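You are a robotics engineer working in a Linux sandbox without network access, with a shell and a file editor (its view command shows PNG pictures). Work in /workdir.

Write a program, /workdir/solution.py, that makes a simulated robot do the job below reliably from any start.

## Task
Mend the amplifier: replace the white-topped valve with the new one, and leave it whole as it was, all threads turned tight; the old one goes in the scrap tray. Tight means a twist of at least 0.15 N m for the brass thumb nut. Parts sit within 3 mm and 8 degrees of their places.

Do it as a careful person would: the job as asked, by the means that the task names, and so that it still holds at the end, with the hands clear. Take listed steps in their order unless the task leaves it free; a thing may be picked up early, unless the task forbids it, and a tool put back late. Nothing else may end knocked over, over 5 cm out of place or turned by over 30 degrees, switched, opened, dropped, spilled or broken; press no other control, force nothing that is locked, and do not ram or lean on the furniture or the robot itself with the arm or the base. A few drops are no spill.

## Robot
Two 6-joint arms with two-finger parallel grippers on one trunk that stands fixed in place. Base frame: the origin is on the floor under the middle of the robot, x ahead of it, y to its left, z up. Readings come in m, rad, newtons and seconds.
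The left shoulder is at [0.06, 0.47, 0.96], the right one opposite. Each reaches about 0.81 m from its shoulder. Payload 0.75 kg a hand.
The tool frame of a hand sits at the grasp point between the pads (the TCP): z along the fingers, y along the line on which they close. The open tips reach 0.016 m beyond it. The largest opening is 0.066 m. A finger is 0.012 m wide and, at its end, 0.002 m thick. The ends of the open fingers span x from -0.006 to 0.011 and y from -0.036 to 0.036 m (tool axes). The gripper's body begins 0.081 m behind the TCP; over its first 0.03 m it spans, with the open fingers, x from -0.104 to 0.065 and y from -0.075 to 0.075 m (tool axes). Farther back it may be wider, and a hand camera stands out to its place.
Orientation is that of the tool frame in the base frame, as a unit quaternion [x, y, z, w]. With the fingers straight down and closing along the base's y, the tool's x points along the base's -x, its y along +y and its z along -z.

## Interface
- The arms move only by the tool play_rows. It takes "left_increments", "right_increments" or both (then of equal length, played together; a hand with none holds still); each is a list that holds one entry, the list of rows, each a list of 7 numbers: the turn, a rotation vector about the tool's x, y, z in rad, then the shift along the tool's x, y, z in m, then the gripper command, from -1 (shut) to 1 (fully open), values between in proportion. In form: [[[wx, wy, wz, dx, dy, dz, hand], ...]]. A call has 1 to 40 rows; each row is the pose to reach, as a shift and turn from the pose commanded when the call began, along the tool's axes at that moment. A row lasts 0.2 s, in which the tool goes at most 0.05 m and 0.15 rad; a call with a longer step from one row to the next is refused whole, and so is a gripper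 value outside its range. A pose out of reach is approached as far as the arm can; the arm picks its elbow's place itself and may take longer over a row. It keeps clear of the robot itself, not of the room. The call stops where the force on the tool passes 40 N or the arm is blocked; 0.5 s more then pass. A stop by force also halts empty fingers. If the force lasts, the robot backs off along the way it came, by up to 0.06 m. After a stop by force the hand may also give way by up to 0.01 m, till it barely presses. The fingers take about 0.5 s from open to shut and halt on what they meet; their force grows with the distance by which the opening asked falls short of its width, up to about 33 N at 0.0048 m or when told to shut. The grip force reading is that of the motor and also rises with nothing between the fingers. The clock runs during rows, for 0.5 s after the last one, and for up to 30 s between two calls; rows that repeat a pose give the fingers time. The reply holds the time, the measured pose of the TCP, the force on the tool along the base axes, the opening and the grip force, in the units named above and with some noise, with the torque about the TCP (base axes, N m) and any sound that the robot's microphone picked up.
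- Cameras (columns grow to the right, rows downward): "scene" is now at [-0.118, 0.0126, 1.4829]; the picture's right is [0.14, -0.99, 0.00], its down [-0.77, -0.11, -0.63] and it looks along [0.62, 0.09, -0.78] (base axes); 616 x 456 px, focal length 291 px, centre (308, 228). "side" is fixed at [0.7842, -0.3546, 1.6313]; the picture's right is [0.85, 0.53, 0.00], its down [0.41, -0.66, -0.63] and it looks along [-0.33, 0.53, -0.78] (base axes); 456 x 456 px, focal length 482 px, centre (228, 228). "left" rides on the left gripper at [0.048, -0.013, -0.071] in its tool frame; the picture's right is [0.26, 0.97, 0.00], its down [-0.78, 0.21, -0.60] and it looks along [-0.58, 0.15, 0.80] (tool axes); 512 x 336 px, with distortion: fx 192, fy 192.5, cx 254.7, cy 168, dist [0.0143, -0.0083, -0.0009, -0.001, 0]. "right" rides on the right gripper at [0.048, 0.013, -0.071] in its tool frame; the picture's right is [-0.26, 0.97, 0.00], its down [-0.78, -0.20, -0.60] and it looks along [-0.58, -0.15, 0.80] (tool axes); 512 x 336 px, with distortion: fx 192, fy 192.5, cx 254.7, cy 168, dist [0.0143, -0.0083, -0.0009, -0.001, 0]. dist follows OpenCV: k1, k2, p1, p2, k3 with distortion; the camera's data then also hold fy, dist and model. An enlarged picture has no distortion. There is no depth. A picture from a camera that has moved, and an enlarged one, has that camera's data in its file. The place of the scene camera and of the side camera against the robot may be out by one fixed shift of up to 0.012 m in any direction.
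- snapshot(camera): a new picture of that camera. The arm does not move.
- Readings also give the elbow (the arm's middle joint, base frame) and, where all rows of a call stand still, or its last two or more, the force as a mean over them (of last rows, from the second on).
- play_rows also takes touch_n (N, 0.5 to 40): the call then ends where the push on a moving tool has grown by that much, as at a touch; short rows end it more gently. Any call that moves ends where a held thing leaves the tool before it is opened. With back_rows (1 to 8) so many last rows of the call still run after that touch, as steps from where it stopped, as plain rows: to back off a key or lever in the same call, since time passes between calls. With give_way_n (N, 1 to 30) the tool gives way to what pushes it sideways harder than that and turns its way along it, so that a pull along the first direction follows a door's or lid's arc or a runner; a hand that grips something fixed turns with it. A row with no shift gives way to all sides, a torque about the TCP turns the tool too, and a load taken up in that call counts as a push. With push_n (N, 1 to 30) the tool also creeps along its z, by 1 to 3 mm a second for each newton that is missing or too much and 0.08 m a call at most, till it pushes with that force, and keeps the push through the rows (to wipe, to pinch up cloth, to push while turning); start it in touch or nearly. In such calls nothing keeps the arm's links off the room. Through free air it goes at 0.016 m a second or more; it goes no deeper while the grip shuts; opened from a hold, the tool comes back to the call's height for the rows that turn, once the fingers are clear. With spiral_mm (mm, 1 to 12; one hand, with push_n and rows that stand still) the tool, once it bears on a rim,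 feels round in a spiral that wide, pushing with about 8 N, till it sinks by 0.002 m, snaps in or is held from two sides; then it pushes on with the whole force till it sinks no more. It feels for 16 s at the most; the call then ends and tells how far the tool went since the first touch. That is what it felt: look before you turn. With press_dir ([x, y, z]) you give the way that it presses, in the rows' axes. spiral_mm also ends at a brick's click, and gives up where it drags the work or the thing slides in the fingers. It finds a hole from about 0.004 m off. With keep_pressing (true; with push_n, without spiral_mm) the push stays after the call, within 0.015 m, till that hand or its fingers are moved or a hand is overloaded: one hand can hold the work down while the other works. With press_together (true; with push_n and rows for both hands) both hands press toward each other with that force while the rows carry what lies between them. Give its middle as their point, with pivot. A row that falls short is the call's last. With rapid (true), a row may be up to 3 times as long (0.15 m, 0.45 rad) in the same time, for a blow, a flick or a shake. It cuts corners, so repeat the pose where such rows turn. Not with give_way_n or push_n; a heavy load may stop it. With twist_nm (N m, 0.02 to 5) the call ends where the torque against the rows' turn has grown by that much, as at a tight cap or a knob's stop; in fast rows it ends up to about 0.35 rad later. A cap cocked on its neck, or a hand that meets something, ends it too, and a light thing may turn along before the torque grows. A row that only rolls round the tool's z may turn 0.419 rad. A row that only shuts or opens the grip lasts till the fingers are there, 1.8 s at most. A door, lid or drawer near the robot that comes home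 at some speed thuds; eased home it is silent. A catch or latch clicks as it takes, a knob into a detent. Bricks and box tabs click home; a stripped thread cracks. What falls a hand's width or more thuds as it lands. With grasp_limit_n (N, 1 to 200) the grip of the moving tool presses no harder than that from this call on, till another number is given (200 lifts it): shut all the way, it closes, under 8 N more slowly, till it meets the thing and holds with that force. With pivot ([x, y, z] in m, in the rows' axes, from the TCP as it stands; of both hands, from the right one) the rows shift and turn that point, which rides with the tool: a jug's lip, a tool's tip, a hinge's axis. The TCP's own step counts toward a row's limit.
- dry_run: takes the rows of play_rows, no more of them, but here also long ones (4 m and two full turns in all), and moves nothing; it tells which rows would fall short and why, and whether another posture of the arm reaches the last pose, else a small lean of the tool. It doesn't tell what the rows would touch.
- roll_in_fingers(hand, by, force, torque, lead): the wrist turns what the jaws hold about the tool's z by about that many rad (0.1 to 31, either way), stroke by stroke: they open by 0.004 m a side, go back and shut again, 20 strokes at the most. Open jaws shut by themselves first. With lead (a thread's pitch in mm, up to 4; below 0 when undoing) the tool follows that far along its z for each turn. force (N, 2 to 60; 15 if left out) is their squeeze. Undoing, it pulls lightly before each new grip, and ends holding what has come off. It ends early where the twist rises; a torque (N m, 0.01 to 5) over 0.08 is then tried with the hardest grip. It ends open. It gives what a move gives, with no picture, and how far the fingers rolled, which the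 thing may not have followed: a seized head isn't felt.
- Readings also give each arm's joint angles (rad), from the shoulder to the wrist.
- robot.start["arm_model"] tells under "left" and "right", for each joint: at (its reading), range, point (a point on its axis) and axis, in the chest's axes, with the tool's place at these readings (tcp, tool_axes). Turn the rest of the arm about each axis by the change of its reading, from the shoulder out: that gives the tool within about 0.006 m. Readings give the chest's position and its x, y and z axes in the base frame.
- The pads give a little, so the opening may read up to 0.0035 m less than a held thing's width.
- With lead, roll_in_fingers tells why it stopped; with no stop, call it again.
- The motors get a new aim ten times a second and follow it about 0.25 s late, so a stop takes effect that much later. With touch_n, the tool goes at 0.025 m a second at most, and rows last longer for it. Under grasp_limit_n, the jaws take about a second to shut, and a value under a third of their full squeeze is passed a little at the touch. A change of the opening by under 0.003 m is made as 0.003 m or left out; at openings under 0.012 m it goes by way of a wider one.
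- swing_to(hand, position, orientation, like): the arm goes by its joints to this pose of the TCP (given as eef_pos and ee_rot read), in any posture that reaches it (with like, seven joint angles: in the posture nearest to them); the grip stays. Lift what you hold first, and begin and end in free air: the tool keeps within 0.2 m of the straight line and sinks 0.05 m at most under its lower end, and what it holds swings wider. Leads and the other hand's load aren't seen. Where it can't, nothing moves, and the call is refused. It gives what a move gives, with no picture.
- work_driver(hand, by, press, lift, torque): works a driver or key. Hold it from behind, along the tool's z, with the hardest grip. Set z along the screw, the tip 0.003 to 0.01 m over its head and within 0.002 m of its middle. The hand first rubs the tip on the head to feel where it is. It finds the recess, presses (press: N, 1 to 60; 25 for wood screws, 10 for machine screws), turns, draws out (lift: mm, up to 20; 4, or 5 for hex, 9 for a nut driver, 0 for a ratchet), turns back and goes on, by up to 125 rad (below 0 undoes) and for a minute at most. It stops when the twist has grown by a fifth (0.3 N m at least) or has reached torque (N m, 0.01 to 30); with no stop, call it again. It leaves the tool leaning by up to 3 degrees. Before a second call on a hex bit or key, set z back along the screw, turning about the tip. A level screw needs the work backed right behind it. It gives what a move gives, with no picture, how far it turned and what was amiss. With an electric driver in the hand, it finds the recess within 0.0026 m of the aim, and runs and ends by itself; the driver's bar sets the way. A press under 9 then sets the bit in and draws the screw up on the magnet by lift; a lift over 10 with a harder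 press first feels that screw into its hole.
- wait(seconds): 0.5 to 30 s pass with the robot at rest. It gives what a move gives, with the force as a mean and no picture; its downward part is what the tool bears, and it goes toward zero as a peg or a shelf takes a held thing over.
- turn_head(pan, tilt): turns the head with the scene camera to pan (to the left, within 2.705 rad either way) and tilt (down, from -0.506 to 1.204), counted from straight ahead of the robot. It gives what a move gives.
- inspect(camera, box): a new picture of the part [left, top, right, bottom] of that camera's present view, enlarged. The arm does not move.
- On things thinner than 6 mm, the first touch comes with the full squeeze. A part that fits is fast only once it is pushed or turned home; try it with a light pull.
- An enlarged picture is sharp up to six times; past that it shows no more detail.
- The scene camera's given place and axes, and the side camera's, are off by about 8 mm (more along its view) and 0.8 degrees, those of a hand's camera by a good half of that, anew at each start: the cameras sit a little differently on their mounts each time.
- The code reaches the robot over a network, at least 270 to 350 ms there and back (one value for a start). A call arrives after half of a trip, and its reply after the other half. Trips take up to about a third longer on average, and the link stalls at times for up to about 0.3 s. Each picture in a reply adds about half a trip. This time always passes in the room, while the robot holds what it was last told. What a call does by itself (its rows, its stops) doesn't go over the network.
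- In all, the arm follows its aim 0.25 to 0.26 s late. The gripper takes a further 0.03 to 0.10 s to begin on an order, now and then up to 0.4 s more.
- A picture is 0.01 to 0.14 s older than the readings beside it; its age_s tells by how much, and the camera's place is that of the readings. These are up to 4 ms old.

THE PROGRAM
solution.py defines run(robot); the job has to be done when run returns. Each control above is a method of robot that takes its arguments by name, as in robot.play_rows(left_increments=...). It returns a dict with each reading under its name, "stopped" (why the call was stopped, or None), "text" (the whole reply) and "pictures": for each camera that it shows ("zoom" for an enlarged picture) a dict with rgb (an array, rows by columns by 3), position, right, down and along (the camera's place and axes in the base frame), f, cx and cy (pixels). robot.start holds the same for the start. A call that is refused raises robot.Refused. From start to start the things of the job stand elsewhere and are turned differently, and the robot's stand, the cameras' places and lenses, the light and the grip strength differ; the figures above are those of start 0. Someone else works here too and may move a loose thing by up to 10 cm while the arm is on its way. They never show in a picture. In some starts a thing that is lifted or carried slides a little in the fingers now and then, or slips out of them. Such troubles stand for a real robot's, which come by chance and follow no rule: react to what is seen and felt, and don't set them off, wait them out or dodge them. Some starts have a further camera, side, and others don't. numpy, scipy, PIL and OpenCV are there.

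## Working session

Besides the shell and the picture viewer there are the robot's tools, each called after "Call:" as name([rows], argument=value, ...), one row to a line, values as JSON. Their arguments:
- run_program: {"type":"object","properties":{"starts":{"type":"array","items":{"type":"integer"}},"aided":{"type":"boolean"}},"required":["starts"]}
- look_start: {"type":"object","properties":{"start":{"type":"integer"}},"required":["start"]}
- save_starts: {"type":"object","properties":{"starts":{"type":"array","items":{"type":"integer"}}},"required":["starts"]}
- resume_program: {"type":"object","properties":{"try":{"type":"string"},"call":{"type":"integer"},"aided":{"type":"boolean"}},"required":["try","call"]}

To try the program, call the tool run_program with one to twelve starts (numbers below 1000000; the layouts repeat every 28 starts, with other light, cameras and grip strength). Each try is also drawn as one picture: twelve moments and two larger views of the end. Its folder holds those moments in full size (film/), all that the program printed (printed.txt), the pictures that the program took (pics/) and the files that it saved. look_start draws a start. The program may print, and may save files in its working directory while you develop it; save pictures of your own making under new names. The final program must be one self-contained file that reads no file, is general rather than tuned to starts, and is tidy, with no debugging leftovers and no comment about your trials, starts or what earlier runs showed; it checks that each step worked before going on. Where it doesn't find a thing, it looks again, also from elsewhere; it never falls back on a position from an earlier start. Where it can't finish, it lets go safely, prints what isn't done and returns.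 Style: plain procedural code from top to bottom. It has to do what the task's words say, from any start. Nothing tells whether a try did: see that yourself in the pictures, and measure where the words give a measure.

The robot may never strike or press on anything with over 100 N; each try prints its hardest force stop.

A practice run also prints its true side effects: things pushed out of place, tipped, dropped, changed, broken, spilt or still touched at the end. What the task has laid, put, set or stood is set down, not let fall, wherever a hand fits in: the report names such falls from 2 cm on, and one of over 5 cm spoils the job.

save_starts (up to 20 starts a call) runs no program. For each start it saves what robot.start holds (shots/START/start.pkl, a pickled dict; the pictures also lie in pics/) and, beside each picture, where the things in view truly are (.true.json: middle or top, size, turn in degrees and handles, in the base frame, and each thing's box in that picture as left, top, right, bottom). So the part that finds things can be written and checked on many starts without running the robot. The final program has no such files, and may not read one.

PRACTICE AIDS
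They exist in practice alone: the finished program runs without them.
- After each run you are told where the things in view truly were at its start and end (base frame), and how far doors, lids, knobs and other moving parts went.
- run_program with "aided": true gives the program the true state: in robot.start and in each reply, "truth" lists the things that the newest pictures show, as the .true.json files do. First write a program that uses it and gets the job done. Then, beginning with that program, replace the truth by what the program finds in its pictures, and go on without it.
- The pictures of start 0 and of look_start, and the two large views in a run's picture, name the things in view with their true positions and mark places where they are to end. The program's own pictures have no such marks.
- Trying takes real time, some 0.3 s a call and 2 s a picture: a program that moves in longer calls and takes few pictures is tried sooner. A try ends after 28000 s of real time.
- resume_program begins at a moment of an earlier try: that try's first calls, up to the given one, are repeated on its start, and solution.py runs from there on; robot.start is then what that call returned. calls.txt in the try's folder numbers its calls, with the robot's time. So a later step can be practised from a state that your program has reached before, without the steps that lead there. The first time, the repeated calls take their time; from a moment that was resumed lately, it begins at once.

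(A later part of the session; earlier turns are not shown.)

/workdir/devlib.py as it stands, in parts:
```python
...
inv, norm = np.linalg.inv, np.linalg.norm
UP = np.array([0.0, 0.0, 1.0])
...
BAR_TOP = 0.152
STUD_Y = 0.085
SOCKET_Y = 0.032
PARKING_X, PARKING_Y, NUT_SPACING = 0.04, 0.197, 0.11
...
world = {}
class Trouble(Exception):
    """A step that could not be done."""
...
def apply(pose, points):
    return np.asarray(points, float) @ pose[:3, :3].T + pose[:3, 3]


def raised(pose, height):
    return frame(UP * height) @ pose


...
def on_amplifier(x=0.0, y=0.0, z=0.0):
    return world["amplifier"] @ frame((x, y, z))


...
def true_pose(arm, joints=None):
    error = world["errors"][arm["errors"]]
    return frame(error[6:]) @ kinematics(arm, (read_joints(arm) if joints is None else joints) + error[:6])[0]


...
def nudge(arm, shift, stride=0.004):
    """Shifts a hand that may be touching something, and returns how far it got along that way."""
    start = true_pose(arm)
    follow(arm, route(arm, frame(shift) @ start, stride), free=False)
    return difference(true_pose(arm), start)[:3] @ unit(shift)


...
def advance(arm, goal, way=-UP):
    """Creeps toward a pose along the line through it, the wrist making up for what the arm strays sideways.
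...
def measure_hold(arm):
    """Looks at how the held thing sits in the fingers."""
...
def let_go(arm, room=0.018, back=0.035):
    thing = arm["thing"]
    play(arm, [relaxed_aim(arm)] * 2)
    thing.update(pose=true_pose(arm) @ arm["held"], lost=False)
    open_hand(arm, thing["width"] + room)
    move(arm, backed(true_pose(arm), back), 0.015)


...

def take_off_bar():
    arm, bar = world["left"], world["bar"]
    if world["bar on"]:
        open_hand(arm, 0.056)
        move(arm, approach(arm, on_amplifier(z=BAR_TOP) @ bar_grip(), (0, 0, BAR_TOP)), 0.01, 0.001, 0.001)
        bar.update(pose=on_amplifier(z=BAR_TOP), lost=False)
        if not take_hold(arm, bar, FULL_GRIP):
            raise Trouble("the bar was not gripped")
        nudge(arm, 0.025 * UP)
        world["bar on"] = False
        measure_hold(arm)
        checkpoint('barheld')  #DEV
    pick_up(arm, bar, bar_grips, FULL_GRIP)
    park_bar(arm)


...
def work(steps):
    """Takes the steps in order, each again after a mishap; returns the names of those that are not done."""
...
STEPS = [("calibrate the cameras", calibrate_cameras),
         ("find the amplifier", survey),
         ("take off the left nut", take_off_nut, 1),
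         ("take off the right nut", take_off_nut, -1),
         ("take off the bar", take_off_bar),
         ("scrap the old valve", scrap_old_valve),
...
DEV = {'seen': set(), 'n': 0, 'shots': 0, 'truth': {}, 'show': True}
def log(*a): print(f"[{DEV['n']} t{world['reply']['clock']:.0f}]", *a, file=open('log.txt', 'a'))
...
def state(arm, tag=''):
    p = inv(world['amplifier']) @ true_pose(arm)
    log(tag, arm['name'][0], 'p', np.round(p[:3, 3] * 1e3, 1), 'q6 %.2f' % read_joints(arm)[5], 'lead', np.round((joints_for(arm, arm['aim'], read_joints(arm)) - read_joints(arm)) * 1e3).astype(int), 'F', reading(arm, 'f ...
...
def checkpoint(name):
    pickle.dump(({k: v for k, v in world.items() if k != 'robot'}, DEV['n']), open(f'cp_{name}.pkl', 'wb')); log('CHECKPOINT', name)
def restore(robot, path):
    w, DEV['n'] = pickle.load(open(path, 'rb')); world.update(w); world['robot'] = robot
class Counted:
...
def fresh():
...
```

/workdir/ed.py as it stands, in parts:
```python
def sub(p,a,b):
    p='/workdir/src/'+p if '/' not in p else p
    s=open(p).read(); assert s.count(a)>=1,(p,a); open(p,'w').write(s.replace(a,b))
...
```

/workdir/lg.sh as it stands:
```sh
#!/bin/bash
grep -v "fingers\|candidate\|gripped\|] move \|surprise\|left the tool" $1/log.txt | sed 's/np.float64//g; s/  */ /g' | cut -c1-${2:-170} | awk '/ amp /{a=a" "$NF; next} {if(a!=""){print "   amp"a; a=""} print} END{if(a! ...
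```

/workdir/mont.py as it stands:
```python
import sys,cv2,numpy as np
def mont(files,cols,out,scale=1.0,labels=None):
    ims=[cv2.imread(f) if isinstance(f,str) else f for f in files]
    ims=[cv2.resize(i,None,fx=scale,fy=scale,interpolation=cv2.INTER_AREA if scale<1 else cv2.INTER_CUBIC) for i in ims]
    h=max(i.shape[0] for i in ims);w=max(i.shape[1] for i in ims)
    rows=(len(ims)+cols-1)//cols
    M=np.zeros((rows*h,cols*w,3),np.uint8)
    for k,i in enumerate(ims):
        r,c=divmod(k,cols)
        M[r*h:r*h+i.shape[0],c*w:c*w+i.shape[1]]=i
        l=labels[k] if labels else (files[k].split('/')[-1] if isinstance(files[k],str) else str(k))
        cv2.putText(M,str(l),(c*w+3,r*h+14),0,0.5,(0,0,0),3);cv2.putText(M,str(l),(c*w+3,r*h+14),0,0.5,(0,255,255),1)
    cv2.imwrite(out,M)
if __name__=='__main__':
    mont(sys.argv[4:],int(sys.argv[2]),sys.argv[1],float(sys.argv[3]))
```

```bash
cd /workdir && sed -n 148,170p runs/048_start33/calls.txt | cut -c1-200; grep -n "STEP take off the bar" -A16 runs/048_start33/log.txt | cut -c1-220 | head -30; ls runs/048_start33/pics | head -60 | tr '\n' ' '; cat dev.py | head -70
```

```text
148 301.2 s play_rows
149 301.6 s inspect
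150 303.9 s play_rows
151 305.8 s play_rows
152 309.6 s play_rows
153 310.8 s play_rows
154 311.1 s inspect
155 312.9 s play_rows
156 313.2 s inspect
157 315.4 s play_rows
158 316.7 s play_rows
159 317.9 s play_rows
160 319.2 s play_rows
161 321.0 s play_rows
162 323.5 s play_rows
163 323.8 s inspect
164 326.6 s play_rows
165 328.3 s play_rows
166 329.7 s play_rows
167 331.2 s play_rows
168 332.6 s play_rows
169 337.3 s play_rows
170 340.1 s play_rows
65:[149 t301] STEP take off the bar
66-[154 t311] amp 0.95
67-[154 t311] surprise [-1.6 -0.  -0.6] [-0.04 -0.58  0.02] sd [0.24 0.3  0.31]
68-[156 t313] amp 0.92
69-[156 t313] surprise [ 0.1  0.  -0. ] [-0.09 -0.4   0.09] sd [0.22 0.25 0.28]
70-[160 t319] move 3 [-0.4 -0.3  0.1  3.8  5.3 -1.3]
71-[161 t321] took bar 0.0351
72-[163 t324] hold bar 0.83 [-1.  -1.2 -2.1 -1.4 11.8 -0.4] at [ 2.  -0.3 -4.9] [-0.209 -0.021 -0.978]
73-[163 t324] CHECKPOINT barheld
74-[164 t327] SAID left stopped in row 4 (left hand): the force on the tool passed its limit at 40 N (the readings are from after the stop); the commanded pose is now the measured one :: stops so far: 1, the hardest at 4
75-[165 t328] SAID left stopped in row 3 (left hand): the force on the tool passed its limit at 40 N (the readings are from after the stop); the commanded pose is now the measured one :: stops so far: 2, the hardest at 4
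76-[166 t330] SAID left stopped in row 3 (left hand): the force on the tool passed its limit at 40 N (the readings are from after the stop); the commanded pose is now the measured one :: stops so far: 3, the hardest at 4
77-[166 t330] TROUBLE take_off_bar the left arm was stopped: stopped in row 3 (left hand): the force on the tool passed its limit at 40 N (the readings are from after the stop); the commanded pose is now the measured one
78:[166 t330] STEP take off the bar
79-[167 t331] SAID left stopped in row 3 (left hand): the force on the tool passed its limit at 40 N (the readings are from after the stop); the commanded pose is now the measured one :: stops so far: 4, the hardest at 4
80-[168 t333] SAID left None :: stops so far: 4, the hardest at 40 N
81-[172 t343] move 1 [ 1.  -0.5  1.3 -6.2 -8.2  5.2]
82-[176 t348]    lags -0.1(-1.8,0.9) 1.1(-1.0,1.2) 2.0(-0.8,1.5) 4.3(-0.9,1.5) [0.5, -2.3, 16.9]
83-[179 t353] CHECKPOINT take_off_the_bar
84-[179 t353] STEP scrap the old valve
85-[182 t358] chose 0.0 lean 0.0 yaw 47.0 crowding {}
86-[184 t360] candidate 0.71 [ 0.2969 -0.1218  0.8172]
87-[184 t360] candidate 0.46 [ 0.2969 -0.1014  0.8172]
88-[184 t360] candidate 0.4 [ 0.2969 -0.1434  0.8172]
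89-[185 t360] checked tray 0.96 [ 0.295 -0.122  0.821]
90-[185 t360] chose 0.0 lean 0.0 yaw 56.0 crowding {}
91-[188 t367] sight tray 0.85 [ 0.2 -0.5  0.   0.7  0.3  0.1]
92-[192 t376] amp 0.24
93-[193 t376] amp 0.38
94-[195 t380] candidate 0.26 [ 0.2842 -0.0864  0.932 ]
000_left.json 000_left.png 000_right.json 000_right.png 000_scene.json 000_scene.png 000_side.json 000_side.png 002_zoom.json 002_zoom.png 004_zoom.json 004_zoom.png 007_zoom.json 007_zoom.png 009_zoom.json 009_zoom.png 013_zoom.json 013_zoom.png 016_zoom.json 016_zoom.png 021_zoom.json 021_zoom.png 023_zoom.json 023_zoom.png 024_zoom.json 024_zoom.png 083_zoom.json 083_zoom.png 100_zoom.json 100_zoom.png 104_zoom.json 104_zoom.png 107_zoom.json 107_zoom.png 108_zoom.json 108_zoom.png 168_zoom.json 168_zoom.png 183_zoom.json 183_zoom.png 189_zoom.json 189_zoom.png 191_zoom.json 191_zoom.png 198_zoom.json 198_zoom.png 221_zoom.json 221_zoom.png 222_zoom.json 222_zoom.png 226_zoom.json 226_zoom.png 230_zoom.json 230_zoom.png 231_zoom.json 231_zoom.png 233_zoom.json 233_zoom.png 236_zoom.json 236_zoom.png 

# ======================= dev harness
import pickle, os
np.set_printoptions(precision=4, suppress=True, linewidth=200)
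DEV = {'seen': set(), 'n': 0, 'shots': 0, 'truth': {}, 'show': True}
def log(*a): print(f"[{DEV['n']} t{world['reply']['clock']:.0f}]", *a, file=open('log.txt', 'a'))
def said(arm, stop):
    t = ' | '.join(l for l in world['reply']['text'].split('\n') if l and not l.startswith(('left_', 'right_', 'chest', 'head', 'clock', 'left joints', 'right joints', 'Played', 'played')))
    if t.strip() and t not in DEV.setdefault('seen', set()) or stop: log('SAID', arm['name'], stop, '::', t[:400])
    if not stop and 'sound' not in t.lower(): DEV['seen'].add(t)
def truth(r):
    DEV['last'] = r.get('truth', [])
    for t in r.get('truth', []): DEV['truth'][t['name']] = [u for u in r['truth'] if u['name'] == t['name']]
def tr(*names):
    return [(t['name'][:6], t.get('centre'), t.get('yaw'), t.get('tilt')) for t in DEV.get('last', []) if t['name'] in names]
def state(arm, tag=''):
    p = inv(world['amplifier']) @ true_pose(arm)
    log(tag, arm['name'][0], 'p', np.round(p[:3, 3] * 1e3, 1), 'q6 %.2f' % read_joints(arm)[5], 'lead', np.round((joints_for(arm, arm['aim'], read_joints(arm)) - read_joints(arm)) * 1e3).astype(int), 'F', reading(arm, 'force'), 'T', reading(arm, 'torque'), 'w', reading(arm, 'width'), reading(arm, 'finger_force'))
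def overlay(camera, pose, model, s=1.5):
    im = cv2.resize((255 * (camera['image'][..., ::-1] / 255) ** .8).astype(np.uint8), None, fx=s, fy=s, interpolation=cv2.INTER_CUBIC)
    P, n, c, w = outline(camera, pose, model)
    if len(P):
        uv = project(camera, P); off, w = find_edges(camera, uv, n, c, 2)
        for q, o, a in zip(uv, off, w):
            cv2.circle(im, tuple(np.round(((q + .5) * s - .5) * 16).astype(int).tolist()), 14, (0, 255, 0) if abs(o) < 1 and a > .3 else (255, 0, 255), -1, cv2.LINE_AA, 4)
    return im
def show(cameras, pose, model, quality):
    if not DEV['show']: return
    for camera in cameras:
        im = overlay(camera, pose, model); cv2.putText(im, 'q%.2f' % quality, (5, im.shape[0] - 8), 0, .6, (0, 255, 255), 2)
        DEV['shots'] += 1; cv2.imwrite(f"f{DEV['n']:04d}_{DEV['shots']:03d}.jpg", im, [1, 88])
def keep(camera, tag, **more):
    pickle.dump(dict(camera=dict(camera, image=camera['image'].astype(np.uint8)), amplifier=world.get('amplifier'), truth=DEV.get('last'), **more), open(f"k{DEV['n']:04d}_{tag}.pkl", 'wb'))
def checkpoint(name):
    pickle.dump(({k: v for k, v in world.items() if k != 'robot'}, DEV['n']), open(f'cp_{name}.pkl', 'wb')); log('CHECKPOINT', name)
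def restore(robot, path):
    w, DEV['n'] = pickle.load(open(path, 'rb')); world.update(w); world['robot'] = robot
class Counted:
    def __init__(s, r): s.r = r; s.start = r.start; s.Refused = r.Refused
    def __getattr__(s, k):
        f = getattr(s.r, k)
        def g(**kw):
            out = f(**kw); DEV['n'] += 1; return out
        return g

def side_view(side):
    st = world['robot'].start['pictures']['scene'] if 'scene0' not in world else world['scene0']
    cam = {'pose': picture_pose(st), 'f': st['f'], 'centre': np.array([st['cx'], st['cy']])}
    u, v = project(cam, seat(side, 0.04)[:3, 3])
    p = world['robot'].inspect(camera='scene', box=[int(u - 30), int(v - 26), int(u + 30), int(v + 19)])['pictures']['zoom']
    cv2.imwrite(f"s{DEV['n']:04d}.jpg", p['rgb'][..., ::-1])

def fresh():
    old = {k: world[k] for k in ('nut', 'bar', 'tray', 'old valve', 'new valve')}
    list_things()
    for k, o in old.items():
        for a, b in ([(o[s], world['nut'][s]) for s in (-1, 1)] if k == 'nut' else [(o, world[k])]):
            b.update({x: a[x] for x in ('pose', 'lost', 'height') if x in a})
            for arm in (world['left'], world['right']):
                if arm['thing'] is a: arm['thing'] = b
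```

```bash
cd /workdir && ls runs/048_start33/f015*.jpg runs/048_start33/f016*.jpg; python3 mont.py v/m.png 2 0.7 runs/048_start33/f0156*.jpg runs/048_start33/f0163*.jpg runs/048_start33/pics/233_zoom.png runs/048_start33/pics/236_zoom.png; grep -h "hold bar" runs/04[5-8]_start*/log.txt | cut -c1-140
```

```text
runs/048_start33/f0154_018.jpg
runs/048_start33/f0156_019.jpg
runs/048_start33/f0163_020.jpg
[161 t333] hold bar 0.88 [-0.8 -1.1 -0.2 -0.8  0.1  0. ] at [ 2.5 -0.2 -2.3] [-0.002 -0.013 -1.   ]
[338 t647] hold bar 0.96 [ 1.2  0.4 -1.3  0.3  0.3 -0. ] at [ 3.2 -0.1 -2.5] [ 0.012  0.007 -1.   ]
[345 t658] hold bar 0.85 [ 0.1  0.   0.2 -0.2 -0.1 -0.1] at [ 3.3 -0.1 -2.3] [ 0.013  0.003 -1.   ]
[362 t681] hold bar 0.92 [ 0.2  0.  -2.9  0.4  0.6  0.1] at [ 3.5 -0.1 -5.2] [ 0.002  0.009 -1.   ]
[246 t545] hold bar 0.82 [-0.9 -0.4 -0.2  0.3  0.  -0.1] at [ 2.8 -0.1 -3. ] [-0.002  0.003 -1.   ]
[439 t918] hold bar 0.73 [ 0.9 -0.6 -0.6  0.1  0.1 -0.2] at [-2.  -0.1 -1. ] [-0.385  0.005 -0.923]
[446 t930] hold bar 0.59 [-0.1  0.1  0.1 -0.5 -0.1  0.2] at [-2.  -0.1 -0.9] [-0.383 -0.004 -0.924]
[461 t950] hold bar 0.65 [-0.2  0.1  0.  -0.2  1.1  0. ] at [-2.2 -0.1 -1. ] [-0.403  0.002 -0.915]
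[271 t571] hold bar 0.82 [-1.3  0.3 -0.4 -0.   0.1  0. ] at [ 2.4 -0.1  0.7] [-0.001  0.005 -1.   ]
[451 t884] hold bar 0.92 [-1.4 -0.9 -0.1  0.4 -0.2  0.2] at [ 3.5 -0.1  0.3] [-0.001  0.003 -1.   ]
[458 t896] hold bar 0.82 [ 0.   0.   0.2 -0.3 -0.   0. ] at [ 3.5 -0.1  0.5] [-0.001 -0.001 -1.   ]
[474 t917] hold bar 0.88 [-0.   0.  -0.1  0.6  0.2 -0.1] at [ 3.5 -0.1  0.4] [-0.004  0.009 -1.   ]
[148 t309] hold bar 0.88 [ 0.5  0.4 -0.1  0.1  0.   0. ] at [ 3.9 -0.1 -2.6] [ 0.     0.003 -1.   ]
[347 t698] hold bar 0.95 [-0.7  0.5 -0.4  0.8 -0.2 -0.2] at [ 3.6 -0.  -2.8] [-0.     0.017 -1.   ]
[354 t710] hold bar 0.86 [ 0.  -0.   0.1 -0.2 -0.1 -0. ] at [ 3.6 -0.1 -2.7] [ 0.001  0.013 -1.   ]
[369 t729] hold bar 0.91 [-0.   0.  -0.6  0.2  0.4 -0. ] at [ 3.6 -0.1 -3.3] [-0.006  0.017 -1.   ]
[266 t558] hold bar 0.84 [ 0.8 -0.2 -0.4  0.7  0.3 -0. ] at [ 4.4 -0.  -3.5] [-0.005  0.007 -1.   ]
[446 t888] hold bar 0.86 [-0.2 -1.3 -1.3 -0.6 -0.1  0.1] at [-3.3 -0.2 -3.3] [-0.392 -0.011 -0.92 ]
[453 t900] hold bar 0.81 [ 0.   0.1  0.2 -0.2  0.2  0. ] at [-3.3 -0.1 -3.1] [-0.395 -0.015 -0.918]
[475 t928] hold bar 0.81 [-0.3  0.  -0.1 -0.1  1.1  0.1] at [-3.6 -0.1 -3.2] [-0.414 -0.018 -0.91 ]
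[163 t324] hold bar 0.83 [-1.  -1.2 -2.1 -1.4 11.8 -0.4] at [ 2.  -0.3 -4.9] [-0.209 -0.021 -0.978]
[422 t836] hold bar 0.89 [-0.9  1.1 -0.4 -0.5 -0.4 -0.2] at [-1.7 -1.1  5. ] [-0.37  -0.247 -0.896]
[252 t534] hold bar 0.84 [-0.  -0.5 -2.5  0.6 -0.1  0.1] at [ 3.5 -0.  -2.4] [ 0.003  0.011 -1.   ]
[493 t1031] hold bar 0.86 [ 0.2 -0.8  0.2  0.2 -0.1 -0. ] at [-3.1 -0.1 -0.9] [-0.384  0.003 -0.923]
[500 t1043] hold bar 0.77 [ 0.1  0.1  0.1 -0.1  0.1 -0. ] at [-3.1 -0.  -0.8] [-0.386  0.002 -0.923]
[515 t1062] hold bar 0.78 [-0.1 -0.   0.1 -0.1  0.5  0.1] at [-3.2 -0.  -0.7] [-0.394 -0.001 -0.919]
[266 t561] hold bar 0.84 [ 0.2 -0.5 -1.1 -1.1 -1.9 -0.4] at [ 3.7 -0.2 -2.6] [ 0.032 -0.02  -0.999]
[457 t911] hold bar 0.88 [ 0.4 -0.1 -0.3 -0.2 -0.2  0.1] at [-4.1 -0.2 -0.7] [-0.382 -0.007 -0.924]
[464 t923] hold bar 0.78 [ 1.4  0.   3.3  0.2  0.2 -0.4] at [-2.8 -0.1  2.6] [-0.385 -0.001 -0.923]
[479 t943] hold bar 0.82 [-0.1  0.  -0.   0.2  0.4 -0.2] at [-2.8 -0.1  2.6] [-0.392  0.003 -0.92 ]
[150 t303] hold bar 0.76 [-1.   0.3 -0.3 -0.2 -0.  -0.1] at [ 2.4 -0.1 -2.7] [ 0.001 -0.004 -1.   ]
[369 t735] hold bar 0.88 [-0.1  0.5 -0.3  0.5 -0.4  0.1] at [ 2.5 -0.1 -5.3] [ 0.011  0.009 -1.   ]
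[376 t746] hold bar 0.76 [ 0.   0.   0.2 -0.3  0.   0. ] at [ 2.5 -0.1 -5.1] [ 0.011  0.005 -1.   ]
[398 t774] hold bar 0.83 [ 0.1  0.  -0.7  0.4 -0.4 -0. ] at [ 2.6 -0.1 -5.8] [ 0.018  0.012 -1.   ]
[256 t539] hold bar 0.79 [ 1.2 -0.  -0.2  0.6  0.1 -0. ] at [ 3.8 -0.1 -2.5] [-0.003  0.012 -1.   ]
[457 t882] hold bar 0.93 [ 0.4 -0.1 -0.3 -0.1  0.   0. ] at [ 4.1 -0.1 -0.5] [ 0.003 -0.001 -1.   ]
[464 t892] hold bar 0.82 [ 0.   0.   0.1 -0.   0.1 -0. ] at [ 4.1 -0.1 -0.4] [ 0.001 -0.001 -1.   ]
[481 t914] hold bar 0.88 [-0.1 -0.  -0.1  0.3  0.7 -0.1] at [ 4.  -0.1 -0.5] [-0.011  0.004 -1.   ]
[249 t548] hold bar 0.73 [ 0.  -1.2 -1.6  0.   0.3  0. ] at [ 3.  -0.1 -3.1] [-0.001 -0.006 -1.   ]
[433 t890] hold bar 0.84 [ 0.2 -0.2 -1.3  0.4  0.2  0.1] at [ 3.7  0.  -0.6] [ 0.002  0.012 -1.   ]
[440 t904] hold bar 0.68 [ 0.1  0.   0.3 -0.1  0.2 -0. ] at [ 3.7  0.1 -0.3] [-0.002  0.01  -1.   ]
[453 t921] hold bar 0.7 [ 0.  -0.  -0.   0.2 -0.6  0. ] at [ 3.8  0.1 -0.3] [ 0.008  0.014 -1.   ]
[456 t925] hold bar 0.71 [ 0.   0.  -0.1  0.2  0.1 -0.1] at [ 3.8  0.1 -0.4] [ 0.006  0.017 -1.   ]
[471 t946] hold bar 0.73 [ 0.   0.   0.1 -0.2 -0.2  0. ] at [ 3.8  0.1 -0.4] [ 0.009  0.013 -1.   ]
```

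View /workdir/v/m.png

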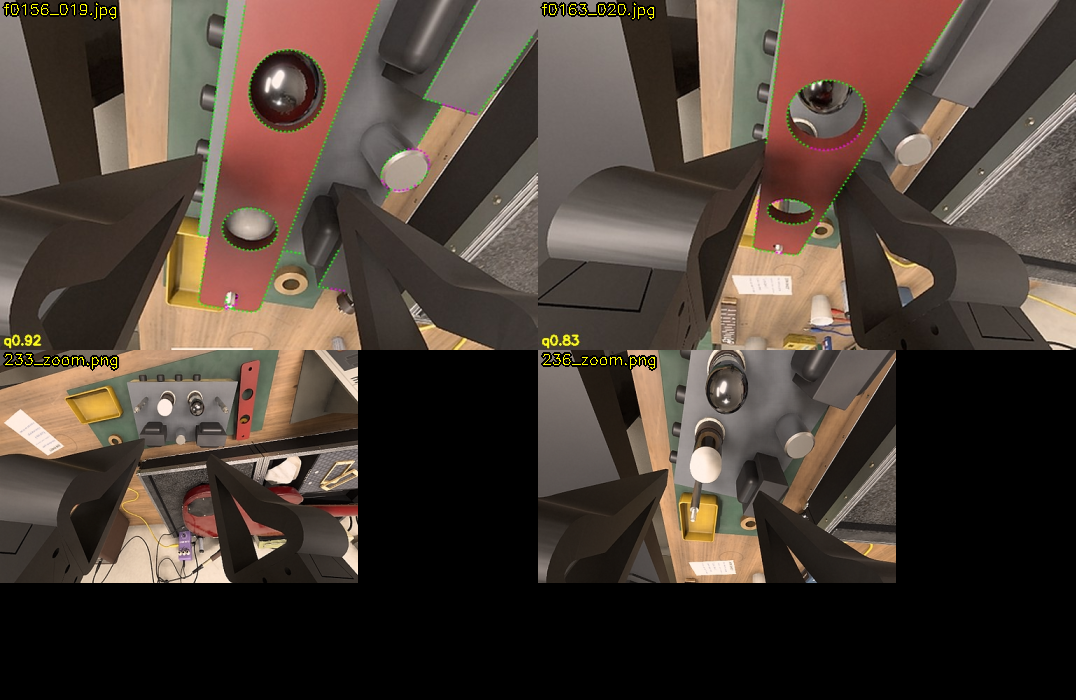

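```bash
cd /workdir && ./lg.sh runs/048_start37 200 | grep -v "CHECKPOINT\|^   amp" | sed 's/([-0-9.]*,[-0-9.]*)//g' | sed -n '/STEP fit the new valve/,$p' | grep -v "checked\|^.*valve at" | cut -c1-190 | head -120; echo ======; ./lg.sh runs/048_start56 200 | grep -v "CHECKPOINT\|^   amp" | sed 's/([-0-9.]*,[-0-9.]*)//g' | grep -B8 -A8 TROUBLE
```

```text
[332 t682] STEP fit the new valve
[333 t684] chose 0.0 lean 6.0 yaw 39.0 crowding {}
[337 t689] whiteness 0.16
[338 t689] whiteness 0.87
[342 t689] chose 0.0 lean 19.0 yaw 35.0 crowding {}
[345 t745] sight new valve 0.84 [ 1.6 -1.1 -1. 3.3 -4.3 0. ]
[345 t745] chose 2.63 lean 29.0 yaw -232.0 crowding {0: (1.3), 11: (0.1)}
[350 t761] sight new valve 0.78 [ 1.7 -1.2 -1.9 1.1 -2.9 -0.8]
[353 t769] sight new valve 0.73 [-0.2 -0.3 -0. 1.5 -3.1 -0.1]
[363 t786] lags (no touch) -0.4 0.8 2.1 4.1 6.0
[364 t788] took new valve 0.0303
[366 t790] hold new valve 0.58 [-4.8 -5.3 8.4 0.1 -4.6 -2.2] at [17.5 -1.9 18.9] [-0.983 0.03 0.184]
[366 t790] via home
[371 t810] hold new valve 0.65 [ 14.1 -13. 15. -11.2 31.4 26.9] at [17.2 6.4 -2.6] [-0.6 -0.291 0.745]
[377 t823] sight new valve 0.65 [ -8.5 -32.1 -23.1 4.1 -16. 17.7]
[377 t823] TROUBLE fit_new_valve the left hand does not see the valve that it is to take
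[379 t830] STEP fit the new valve
[380 t833] chose 0.34 lean 51.0 yaw 17.0 crowding {}
[380 t833] via home
[389 t852] lags 0.7 2.8 5.2 7.4 [-4.7, -6.5, 11.5]
[392 t856] chose 0.8 lean 18.0 yaw 0.0 crowding {4: (0.1)}
[397 t865] sight new valve 0.6 [ 2. 8.6 -17.4 -7. 45.1 9. ]
[398 t870] chose 0.0 lean 5.0 yaw 47.0 crowding {}
[402 t875] whiteness 0.2
[402 t875] chose 0.0 lean 4.0 yaw 47.0 crowding {}
[405 t885] sight new valve 0.87 [ 0.8 -0.4 -0.5 1.6 -0.1 -0.2]
[405 t885] chose 1.57 lean 26.0 yaw 17.0 crowding {4: (0.0)}
[410 t898] sight new valve 0.82 [ 0.2 -0.7 -0.5 -2.5 0.7 -0.1]
[412 t904] sight new valve 0.85 [ 0.3 -0. -0.6 -4.9 -2.5 0.3]
[418 t915] lags (no touch) -0.1 0.8 0.7 1.0 0.6
[419 t917] took new valve 0.0306
[421 t919] hold new valve 0.85 [ 0.3 -0.5 0.9 -0.2 -1.6 1.7] at [22.5 0.6 0.7] [-0.934 -0.025 0.356]
[425 t928] hold new valve 0.83 [ 0.2 0.1 -0.1 0.3 0.2 -0.2] at [22.6 0.6 0.4] [-0.933 -0.024 0.359]
[429 t940] sight new valve 0.89 [-0.4 2.7 1.2 -0.5 1.1 1.1]
[432 t942] sight new valve 0.89 [-0.3 -0.3 -0.5 0.1 -0.5 -0.5]
[435 t946] sight new valve 0.87 [-0.4 0.2 -0.4 -0.1 0.4 0.7]
[439 t952] took new valve 0.0279
[444 t961] hold new valve 0.86 [ 0.4 -0.5 1.4 -2.9 0.3 -0.4] at [14.6 2.6 69.6] [-0.179 -0.046 -0.983]
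[453 t975] hold new valve 0.85 [ 0.1 -0.1 -0.3 -0.2 -0.1 -1.7] at [14.6 2.4 69.3] [-0.178 -0.044 -0.983]
[464 t992] lags -0.9 1.2 0.6 2.1 1.7 2.7 1.9 -0.0 1.2 3.0 5.4 [9.3, -7.1, 14.7]
[466 t992] hold new valve 0.88 [ 0.1 -0.1 0.2 0.8 1.5 0.3] at [16. 1.7 69.3] [-0.203 -0.031 -0.979]
[468 t997] pressed 12 [4.3, -3.5, 10.6] 
[470 t1000] SAID left None :: heard: snap
[470 t1000] pressed 26 [10.1, -10.4, 23.3] snap
[473 t1001] hold new valve 0.9 [-0.4 0. -0.4 -0.4 -1.7 0.5] at [14.2 2.2 69.2] [-0.174 -0.04 -0.984]
[476 t1007] STEP put on the bar
[476 t1007] chose -2.23 lean 23.0 yaw -1.0 crowding {4: (0.0), 5: (0.7)}
[481 t1016] sight bar 0.98 [ 0.8 -2. 1.1 -0. -0.1 0.3]
[483 t1019] sight bar 0.96 [-0.2 0.3 -0.2 0.2 0. -0. ]
[490 t1028] lags (no touch) 0.1 -0.5 -0.1 -0.3 -0.2 -0.5
[491 t1029] took bar 0.0367
[493 t1031] hold bar 0.86 [ 0.2 -0.8 0.2 0.2 -0.1 -0. ] at [-3.1 -0.1 -0.9] [-0.384 0.003 -0.923]
[500 t1043] hold bar 0.77 [ 0.1 0.1 0.1 -0.1 0.1 -0. ] at [-3.1 -0. -0.8] [-0.386 0.002 -0.923]
[514 t1062] lags 2.5 -1.0 1.0 1.2 0.9 1.7 1.4 2.0 2.1 2.2 1.9 2.8 4.8(-0.5,-0.
[515 t1062] hold bar 0.78 [-0.1 -0. 0.1 -0.1 0.5 0.1] at [-3.2 -0. -0.7] [-0.394 -0.001 -0.919]
[515 t1062] bar [ 0.5 -0.1 -0.9 0.2 -0.2 0.2]
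[518 t1068] STEP put on the right nut
[518 t1068] chose 0.0 lean 26.0 yaw 0.0 crowding {}
[523 t1076] sight nut 0.9 [ 1.3 -1.6 0.5 -0.2 -0.1 3.6]
[526 t1080] sight nut 0.89 [ 0. 0. -0.1 -0. -0. -0.5]
[533 t1090] lags (no touch) 0.5 1.1 0.6 0.7 1.2
[534 t1092] took nut 0.0224
[536 t1093] hold nut 0.92 [ 0.6 -1.4 -0.4 0.4 0.2 0.1] at [2.2 0.2 7.6] [-0.442 0. -0.897]
[536 t1093] lean on nut [26. 26.]
[539 t1100] STEP put on the right nut
[540 t1101] chose 0.0 lean 0.0 yaw -27.0 crowding {}
[543 t1104] chose 0.5 lean 0.0 yaw 1.0 crowding {}
[546 t1110] sight nut 0.96 [-0.4 -0.3 0.6 -0.3 0.2 0.2]
[546 t1110] chose 0.0 lean 26.0 yaw 0.0 crowding {}
[551 t1118] sight nut 0.9 [-0.4 -2.5 1.6 -0.1 0. 6.2]
[555 t1123] sight nut 0.89 [-0.2 0.3 -0.3 0. 0. 0.4]
[564 t1135] lags (no touch) -1.2 -0.7 -0.7 -1.1 -1.1 -1.4
[565 t1137] took nut 0.0224
[567 t1139] hold nut 0.93 [ 0.2 1.8 -0.3 -0.6 0.1 -0.1] at [1.5 0.1 4.9] [-0.44 -0.002 -0.898]
[567 t1139] lean on nut [26. 26.]
[573 t1148] hold nut 0.92 [ 0.9 -0. 1.9 -0.4 -0.6 -1.1] at [2.5 0.1 6.8] [-0.431 -0. -0.902]
[582 t1161] lags -2.1 -3.8 -2.3 0.0 2.5 4.9 7.3 [0.6, -8.5, 15.2]
[582 t1161] on stud [-0.1 -0. 5.3]
[586 t1172] comes along? 24.0 0.0
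[705 t1442] friction 0.031143399827503672
[720 t1464] felt [ 0. -0.06 -0.01 -0.08 -0.02 -0.04 -0.06 -0.06 -0.13 0.02 0.09 0.07] 0.0224
[735 t1488] felt [ 0. -0.07 -0.1 -0.08 -0.09 -0.09 -0.11 -0.1 -0.06 -0.09 -0.09 -0.1 ] 0.0221
[750 t1511] felt [ 0. -0.08 0.03 -0.13 -0.06 -0.11 -0.14 -0.09 -0.14 -0.1 -0.11 0.01] 0.0224
[783 t1556] felt [ 0. 0.24 0.1 0.24 0.24 0.21 0.17 0.25 0.23 0.28 0.28 0.27 0.23 0.22 0.22 0.23 0.25 0.22 0.22 0.17 0.16 0.15 0.15 0.13 0.12 0.07 0.02 -0.1 -0.15 0.19] 0.0228
[807 t1590] felt [ 0. 0.08 -0.07 0.21 0.2 0.21 0.26 0.3 0.22 0.2 0.2 0.2 0.22 0.22 0.02 -0.07 -0.05 -0.03 -0. -0.01] 0.0235
[817 t1606] felt [ 0. 0.14 0.11 -0. 0.04 0.43 0.44] 0.0224
[819 t1609] STEP put on the left nut
[819 t1609] chose 1.12 lean 7.0 yaw 0.0 crowding {5: (3.8)}
[824 t1616] sight nut 0.95 [-0.4 -0.1 -1.5 0.4 -0.1 -0.8]
[826 t1619] sight nut 0.94 [-0.1 -0.4 -0. 0. 0. -0.3]
[832 t1627] lags (no touch) 0.3 1.3 0.8 -0.7 0.8
[833 t1629] took nut 0.0224
[835 t1631] hold nut 0.93 [-0.2 -0.4 -0.4 0.3 0.2 0.8] at [4. 0.1 5.9] [-0.131 -0.008 -0.991]
[835 t1631] lean on nut [8. 0.]
[841 t1639] hold nut 0.88 [ 0. 0. 0. -0. 0.1 -0.6] at [4. 0.1 5.9] [-0.133 -0.007 -0.991]
[848 t1650] lags 1.0 -1.3 -0.0 1.2 3.4 5.8 [-0.8, -0.8, 12.2]
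[848 t1650] on stud [ 0.2 -1.1 6.2]
[852 t1660] comes along? 23.0 0.0
[893 t1750] friction 0.05954377466134937
[908 t1772] felt [ 0. 0.03 0.01 -0.04 -0.03 -0.07 -0.05 -0.03 -0.03 -0.01 -0. 0.01] 0.0235
[926 t1798] felt [ 0. -0.02 0.01 0.05 -0.01 -0. 0.07 0.18 0.24 0.27 0.21 0.37 0.22 0.3 0.33] 0.0231
[928 t1802] STEP check the whole
[935 t1808] sight nut 0.91 [ 0.6 -0.1 -0.8 0.3 -0.3 0.6]
[942 t1817] sight nut 0.8 [ 1. -1.4 -1.7 0.1 0. -0.5]
======
[231 t444] chose 0.0 lean 9.0 yaw 43.0 crowding {}
[235 t448] checked new valve 0.87 [ 0.556 -0.113 0.81 ]
[235 t448] whiteness 0.23
[235 t448] chose 0.0 lean 13.0 yaw 36.0 crowding {}
[238 t459] sight new valve 0.87 [ 1.3 -0.1 -1.1 -0. -0.1 0.2]
[238 t459] chose 1.92 lean 22.0 yaw -136.0 crowding {}
[243 t476] sight new valve 0.74 [ 1.1 2. -0.6 -1.5 0. 0.8]
[248 t487] sight new valve 0.78 [ 0.4 0.1 -0.6 -3.3 -5.1 -0.4]
[248 t487] TROUBLE fit_new_valve a pose is beyond the right arm's joints
[250 t496] STEP fit the new valve
[250 t496] chose 1.91 lean 23.0 yaw -150.0 crowding {}
[254 t509] sight new valve 0.82 [-0.2 -0.1 -0.1 0.2 2.2 -0.2]
[259 t520] sight new valve 0.81 [ 0.1 -0.1 -0.4 -0.5 -1.3 0. ]
[267 t535] lags (no touch) -0.5 -0.5 -0.6 -0.0 -1.3 -0.3
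[268 t537] took new valve 0.0302
[270 t539] hold new valve 0.75 [-0.4 1.8 -0.7 -0.7 0.8 0.7] at [34.8 -2.7 17.9] [-0.921 0.11 -0.374]
[270 t539] chose 0.66 lean 22.0 yaw -6.0 crowding {}
```

```bash
cd /workdir && for s in 64 56 57 40; do echo "== $s"; ./lg.sh runs/048_start$s 260 | grep "STEP put on the [lr]\|felt\|friction" | cut -c1-230; done; ls runs/045_start31 | grep -v "^[fk]0" | head -40
```

```text
== 64
[474 t952] STEP put on the right nut
[620 t1279] friction 0.030762048627264605
[635 t1302] felt [ 0. -0.05 -0.06 -0.1 -0.1 -0.07 -0.13 -0.21 -0.11 -0.11 -0.19 -0.01] 0.0223
[650 t1327] felt [ 0. -0.08 0.05 0.05 0.02 0.06 -0.08 -0.19 -0.13 -0.08 -0.07 -0.01] 0.0223
[665 t1352] felt [ 0. -0.06 -0.02 -0.02 -0.05 -0.05 -0.09 -0.06 -0.11 -0.06 0.04 0.15] 0.0223
[681 t1376] felt [0. 0.18 0.18 0.27 0.23 0.18 0.27 0.29 0.28 0.28 0.29 0.31 0.33] 0.0229
[683 t1380] STEP put on the left nut
[765 t1536] friction 0.027802830709311575
[780 t1558] felt [ 0. 0.03 0. 0.05 -0.02 0.03 0.02 0.07 0.02 0.05 0.03 0.07] 0.0237
[800 t1589] felt [ 0. -0.02 0.03 0.04 0.03 0. 0.04 0.11 0.13 0.14 0.15 0.21 0.28 0.27 0.26 0.33 0.34] 0.0235
== 56
[401 t779] STEP put on the right nut
[479 t928] friction 0.02425536171691648
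[494 t949] felt [ 0. 0.02 -0.03 0.01 -0.01 0.07 0.04 -0.01 0. -0.01 0.02 0.03] 0.0235
[512 t976] felt [ 0. 0.02 -0.02 -0.01 0.05 0.09 0.17 0.21 0.23 0.21 0.24 0.29 0.27 0.32 0.32] 0.0223
[514 t979] STEP put on the left nut
[590 t1123] friction 0.04010584406991137
[605 t1145] felt [ 0. 0.08 0.03 0.03 0.02 0.04 0.03 0.02 0.03 0.02 0.03 -0.01] 0.0235
[626 t1175] felt [0. 0. 0.02 0.05 0. 0.09 0.08 0.17 0.16 0.2 0.18 0.25 0.21 0.29 0.24 0.31 0.31] 0.0235
== 57
[484 t919] STEP put on the right nut
[662 t1281] friction -0.0025263090847317564
[677 t1302] felt [ 0. 0.1 0.03 0.03 0.04 0.08 -0.02 0.03 -0.04 0.01 0.01 0.01] 0.0224
[692 t1326] felt [ 0. 0.06 0.07 0.08 0.02 0.01 0.03 0.08 0.02 -0.03 0.1 0. ] 0.0224
[707 t1351] felt [ 0. -0.04 -0. 0.01 0.01 0.05 0.02 0.06 0.06 0.03 0.07 0.17] 0.0221
[715 t1364] felt [0. 0.22 0.25 0.33 0.36] 0.0221
[717 t1367] STEP put on the left nut
[795 t1514] friction 0.024938274790562646
[810 t1535] felt [0. 0.03 0. 0.04 0.03 0.01 0.02 0.05 0.02 0.05 0.06 0.05] 0.0234
[828 t1562] felt [0. 0.03 0.03 0.03 0.03 0.06 0.06 0.11 0.15 0.2 0.27 0.25 0.25 0.26 0.34] 0.0234
== 40
[482 t949] STEP put on the right nut
[644 t1294] friction -0.002879175343594012
[660 t1318] felt [ 0. -0.07 -0.06 -0.07 -0.11 -0.13 -0.1 -0.11 -0.07 -0.09 -0.02 0. ] 0.0223
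[675 t1342] felt [ 0. -0.09 0.04 -0.07 0.01 -0.08 -0.09 -0.05 -0.07 -0.06 -0.1 -0.09] 0.0223
[690 t1367] felt [ 0. 0.02 -0.06 0.02 -0.04 -0.07 -0.02 -0.09 -0.04 -0.01 0.04 0.18] 0.022
[715 t1404] felt [ 0. 0.28 0.2 0.18 0.22 0.19 0.26 0.26 0.3 0.23 0.25 0.31 0.25 0.3 0.03 -0.09 0.02 -0.02 -0.06 -0.01 -0. 0.07] 0.023
[721 t1415] felt [0. 0.42 0.28] 0.0238
[723 t1418] STEP put on the left nut
[805 t1573] friction 0.03745563221516287
[821 t1596] felt [ 0. 0.01 0. 0.02 0.05 0.02 -0.01 0.02 0.06 0.07 0.03 0.03] 0.023
[839 t1624] felt [ 0. 0.03 0.02 -0.02 0.03 0.03 0.17 0.17 0.18 0.21 0.2 0.25 0.25 0.27 0.34] 0.0223
calls.txt
cp_barheld.pkl
cp_calibrate_the_cameras.pkl
cp_check_the_whole.pkl
cp_find_the_amplifier.pkl
cp_fit_the_new_valve.pkl
cp_newleft.pkl
cp_newright.pkl
cp_oldright.pkl
cp_pulled.pkl
cp_put_on_the_bar.pkl
cp_put_on_the_left_nut.pkl
cp_put_on_the_right_nut.pkl
cp_rundown-1.pkl
cp_rundown1.pkl
cp_scrap_the_old_valve.pkl
cp_started-1.pkl
cp_started1.pkl
cp_take_off_the_bar.pkl
cp_take_off_the_left_nut.pkl
cp_take_off_the_right_nut.pkl
film
film.png
log.txt
pics
printed.txt
solution.py
```

```bash
cd /workdir && cp -r src src_048 && cat ed.py && cat e16.py | head -30 && cat > p3.py <<'EOF'
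from ed import *
sub(E, '''def take_off_bar():
    arm, bar = world["left"], world["bar"]
''', '''def lift_bar(arm):
    """Lifts the gripped bar along its studs, a little at a time; returns whether both ends came clear."""
    measure_hold(arm)
    for height in (0.008, 0.016, 0.024, 0.032):
        advance(arm, on_amplifier(z=BAR_TOP + height) @ inv(arm["held"]), UP)
        measure_hold(arm)
        ends = apply(inv(on_amplifier(z=BAR_TOP)) @ true_pose(arm) @ arm["held"], [(0, -STUD_Y, 0), (0, STUD_Y, 0)])[:, 2]
        log('bar ends', np.round(ends * 1e3, 1))  #DEV
        if ends.min() > STUD_LENGTH + 0.003:
            return True
        if np.ptp(ends) > 0.008:
            break
    return False


def take_off_bar():
    arm, bar = world["left"], world["bar"]
''')
sub(E, '''        nudge(arm, 0.025 * UP)
        world["bar on"] = False
        measure_hold(arm)
        checkpoint('barheld')  #DEV
''', '''        seated = true_pose(arm)
        if not lift_bar(arm):
            advance(arm, raised(seated, -0.004))
            let_go(arm)
            raise Trouble("the bar caught on a stud and was set back")
        world["bar on"] = False
        checkpoint('barheld')  #DEV
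''')
sub(A, "STUD_Y = 0.085\n", "STUD_Y, STUD_LENGTH = 0.085, 0.015\n")
EOF
python3 p3.py && cat > e17.py <<'EOF'
def run(robot):
    robot = Counted(robot)
    restore(robot, '/workdir/runs/048_start33/cp_take_off_the_right_nut.pkl'); fresh()
    print(work(STEPS[4:5]))
EOF
cat build.py | head -40
```

```text
def sub(p,a,b):
    p='/workdir/src/'+p if '/' not in p else p
    s=open(p).read(); assert s.count(a)>=1,(p,a); open(p,'w').write(s.replace(a,b))
def span(p,a,b,new):
    p='/workdir/src/'+p if '/' not in p else p
    s=open(p).read(); i=s.index(a); j=s.index(b,i) if b else len(s); open(p,'w').write(s[:i]+new+s[j:])
A,B,C,D,E,F,G='a_base.py b_vision.py c_motion.py d_things.py e_nuts.py f_valves.py g_run.py'.split()
def run(robot):
    restore(robot, '/workdir/runs/045_start49/cp_rundown-1.pkl')
    arm, nut = world['left'], world['nut'][-1]
    top = stud_point(-1)
    for k in range(2):
        start_stroke(arm, top, -1, False); state(arm, 'start')
        for _ in range(4):
            swing(arm, top, -0.03); state(arm, 'sw')
        shut_hand(arm, FULL_GRIP); state(arm, 'shut')
        cv2.imwrite(f'g{k}.jpg', photograph(arm, top, 200)['image'][..., ::-1])
    start_stroke(arm, top, -1, False); state(arm, 'start')
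    shut_hand(arm, FULL_GRIP); state(arm, 'shut')
    for _ in range(8):
        swing(arm, top, -0.04); state(arm, 'sw')
import sys,glob,re
src=''.join(open(f).read() for f in sorted(glob.glob('/workdir/src/*.py')))
WRAP='''
_run = run
def run(robot):
    import traceback
    try: _run(Counted(robot))
    except Exception: log('CRASH', traceback.format_exc()[-900:]); print('crash')
'''
if sys.argv[1]=='final':
    src=''.join(l for l in src.splitlines(True) if not l.rstrip().endswith('#DEV'))
    open('/workdir/solution.py','w').write(src.rstrip()+'\n')
else:
    dev=open('/workdir/dev.py').read()
    open('/workdir/devlib.py','w').write(src+dev)
    if sys.argv[1]!='lib': open('/workdir/solution.py','w').write(src+dev+(open(sys.argv[1]).read() if sys.argv[1]!='dev' else '')+WRAP)
# undefined-name check
import builtins,symtable
code=open('/workdir/devlib.py' if sys.argv[1]=='lib' else '/workdir/solution.py').read()
top=symtable.symtable(code,'s','exec'); known={s.get_name() for s in top.get_symbols() if s.is_assigned() or s.is_imported() or s.is_namespace()}|set(dir(builtins))
def walk(t):
    for s in t.get_symbols():
        if s.is_referenced() and s.is_global() and s.get_name() not in known: print('UNDEFINED',s.get_name(),'in',t.get_name())
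    for c in t.get_children(): walk(c)
walk(top)
# arity check
import ast
tree=ast.parse(code); defs={n.name:n for n in tree.body if isinstance(n,ast.FunctionDef)}
for n in ast.walk(tree):
    if isinstance(n,ast.Call) and isinstance(n.func,ast.Name) and n.func.id in defs and not any(isinstance(a,ast.Starred) for a in n.args):
        a=defs[n.func.id].args; names=[x.arg for x in a.args]; need=names[:len(names)-len(a.defaults)]
        given=set(names[:len(n.args)])|{k.arg for k in n.keywords}
        if set(need)-given or (len(n.args)>len(names) and not a.vararg) or (not a.kwarg and {k.arg for k in n.keywords}-set(names)-{None}): print('ARITY',n.func.id,'line',n.lineno)
```

```bash
cd /workdir && cat > e17.py <<'EOF'
_lift = lift_bar
def lift_bar(arm):
    if not DEV.get('once'):
        DEV['once'] = True
        state(arm, 'gripped')
        nudge(arm, 0.025 * UP); state(arm, 'lifted')
        measure_hold(arm)
        return False
    state(arm, 'gripped')
    return _lift(arm)
def run(robot):
    restore(robot, '/workdir/runs/048_start33/cp_take_off_the_right_nut.pkl'); fresh()
    print(work(STEPS[4:5]))
EOF
python3 build.py e17.py
```

```text
(no output)
```

Call:
resume_program(try="048_start33", call=149)

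```text
start 33: the program ran to its end; ended at 505 s after 79 calls; force stops 0; side effects: none; picture: runs/049_start33/film.png
truly, at the start (base frame, m): retainer bar middle [0.33, 0.09, 0.928], turned -90.0 degrees; valve middle [0.33, 0.122, 0.882], turned -90.0 degrees; valve middle [0.519, -0.128, 0.795], turned 169.0 degrees; brass thumb nut middle [0.33, 0.175, 0.939], turned -90.0 degrees; brass thumb nut middle [0.33, 0.005, 0.939], turned -90.0 degrees; white-topped valve middle [0.33, 0.058, 0.882], turned -90.0 degrees; scrap top [0.3, -0.12, 0.796], turned -90.0 degrees; scrap tray middle [0.3, -0.12, 0.807], turned -90.0 degrees; amplifier chassis middle [0.364, 0.09, 0.865], turned -90.0 degrees; service work board middle [0.36, 0.08, 0.793], turned -90.0 degrees; lithium cell middle [0.55, -0.28, 0.819], turned -10.0 degrees; yellow guitar plug middle [0.559, -0.175, 0.787], turned -121.0 degrees; cavity cover middle [0.653, 0.14, 0.932], turned -90.0 degrees; job sheet middle [0.35, -0.415, 0.781], its own corners [[0.266, -0.382, 0.78], [0.291, -0.484, 0.781], [0.434, -0.448, 0.78], [0.409, -0.346, 0.78]], 100% lying open
truly, at the end (base frame, m): retainer bar middle [0.332, 0.089, 0.936], turned -91.0 degrees; valve middle [0.33, 0.122, 0.882], turned -90.0 degrees; valve middle [0.519, -0.128, 0.795], turned 169.0 degrees; brass thumb nut middle [0.427, 0.285, 0.799], turned -158.0 degrees; brass thumb nut middle [0.315, 0.286, 0.799], turned -113.0 degrees; white-topped valve middle [0.33, 0.058, 0.882], turned -90.0 degrees; scrap top [0.3, -0.12, 0.796], turned -90.0 degrees; amplifier chassis middle [0.364, 0.09, 0.865], turned -90.0 degrees; service work board middle [0.36, 0.08, 0.793], turned -90.0 degrees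; job sheet middle [0.35, -0.415, 0.781], its own corners [[0.266, -0.382, 0.78], [0.291, -0.484, 0.781], [0.434, -0.448, 0.78], [0.409, -0.346, 0.78]], 100% lying open; scrap tray middle [0.3, -0.12, 0.807], turned -90.0 degrees; lithium cell middle [0.55, -0.28, 0.819], turned -10.0 degrees; lithium cell middle [0.55, -0.34, 0.819], turned 30.0 degrees; mixing cup middle [0.52, -0.45, 0.808], turned -90.0 degrees; cavity cover middle [0.653, 0.14, 0.932], turned -90.0 degrees; yellow guitar plug middle [0.559, -0.175, 0.787], turned -121.0 degrees
take off the bar: the bar caught on a stud and was set back
take off the bar: the amplifier was not where it had been
take off the bar: the amplifier was not where it had been
take off the bar: the amplifier was not where it had been
take off the bar: the amplifier was not where it had been
['take off the bar']
```

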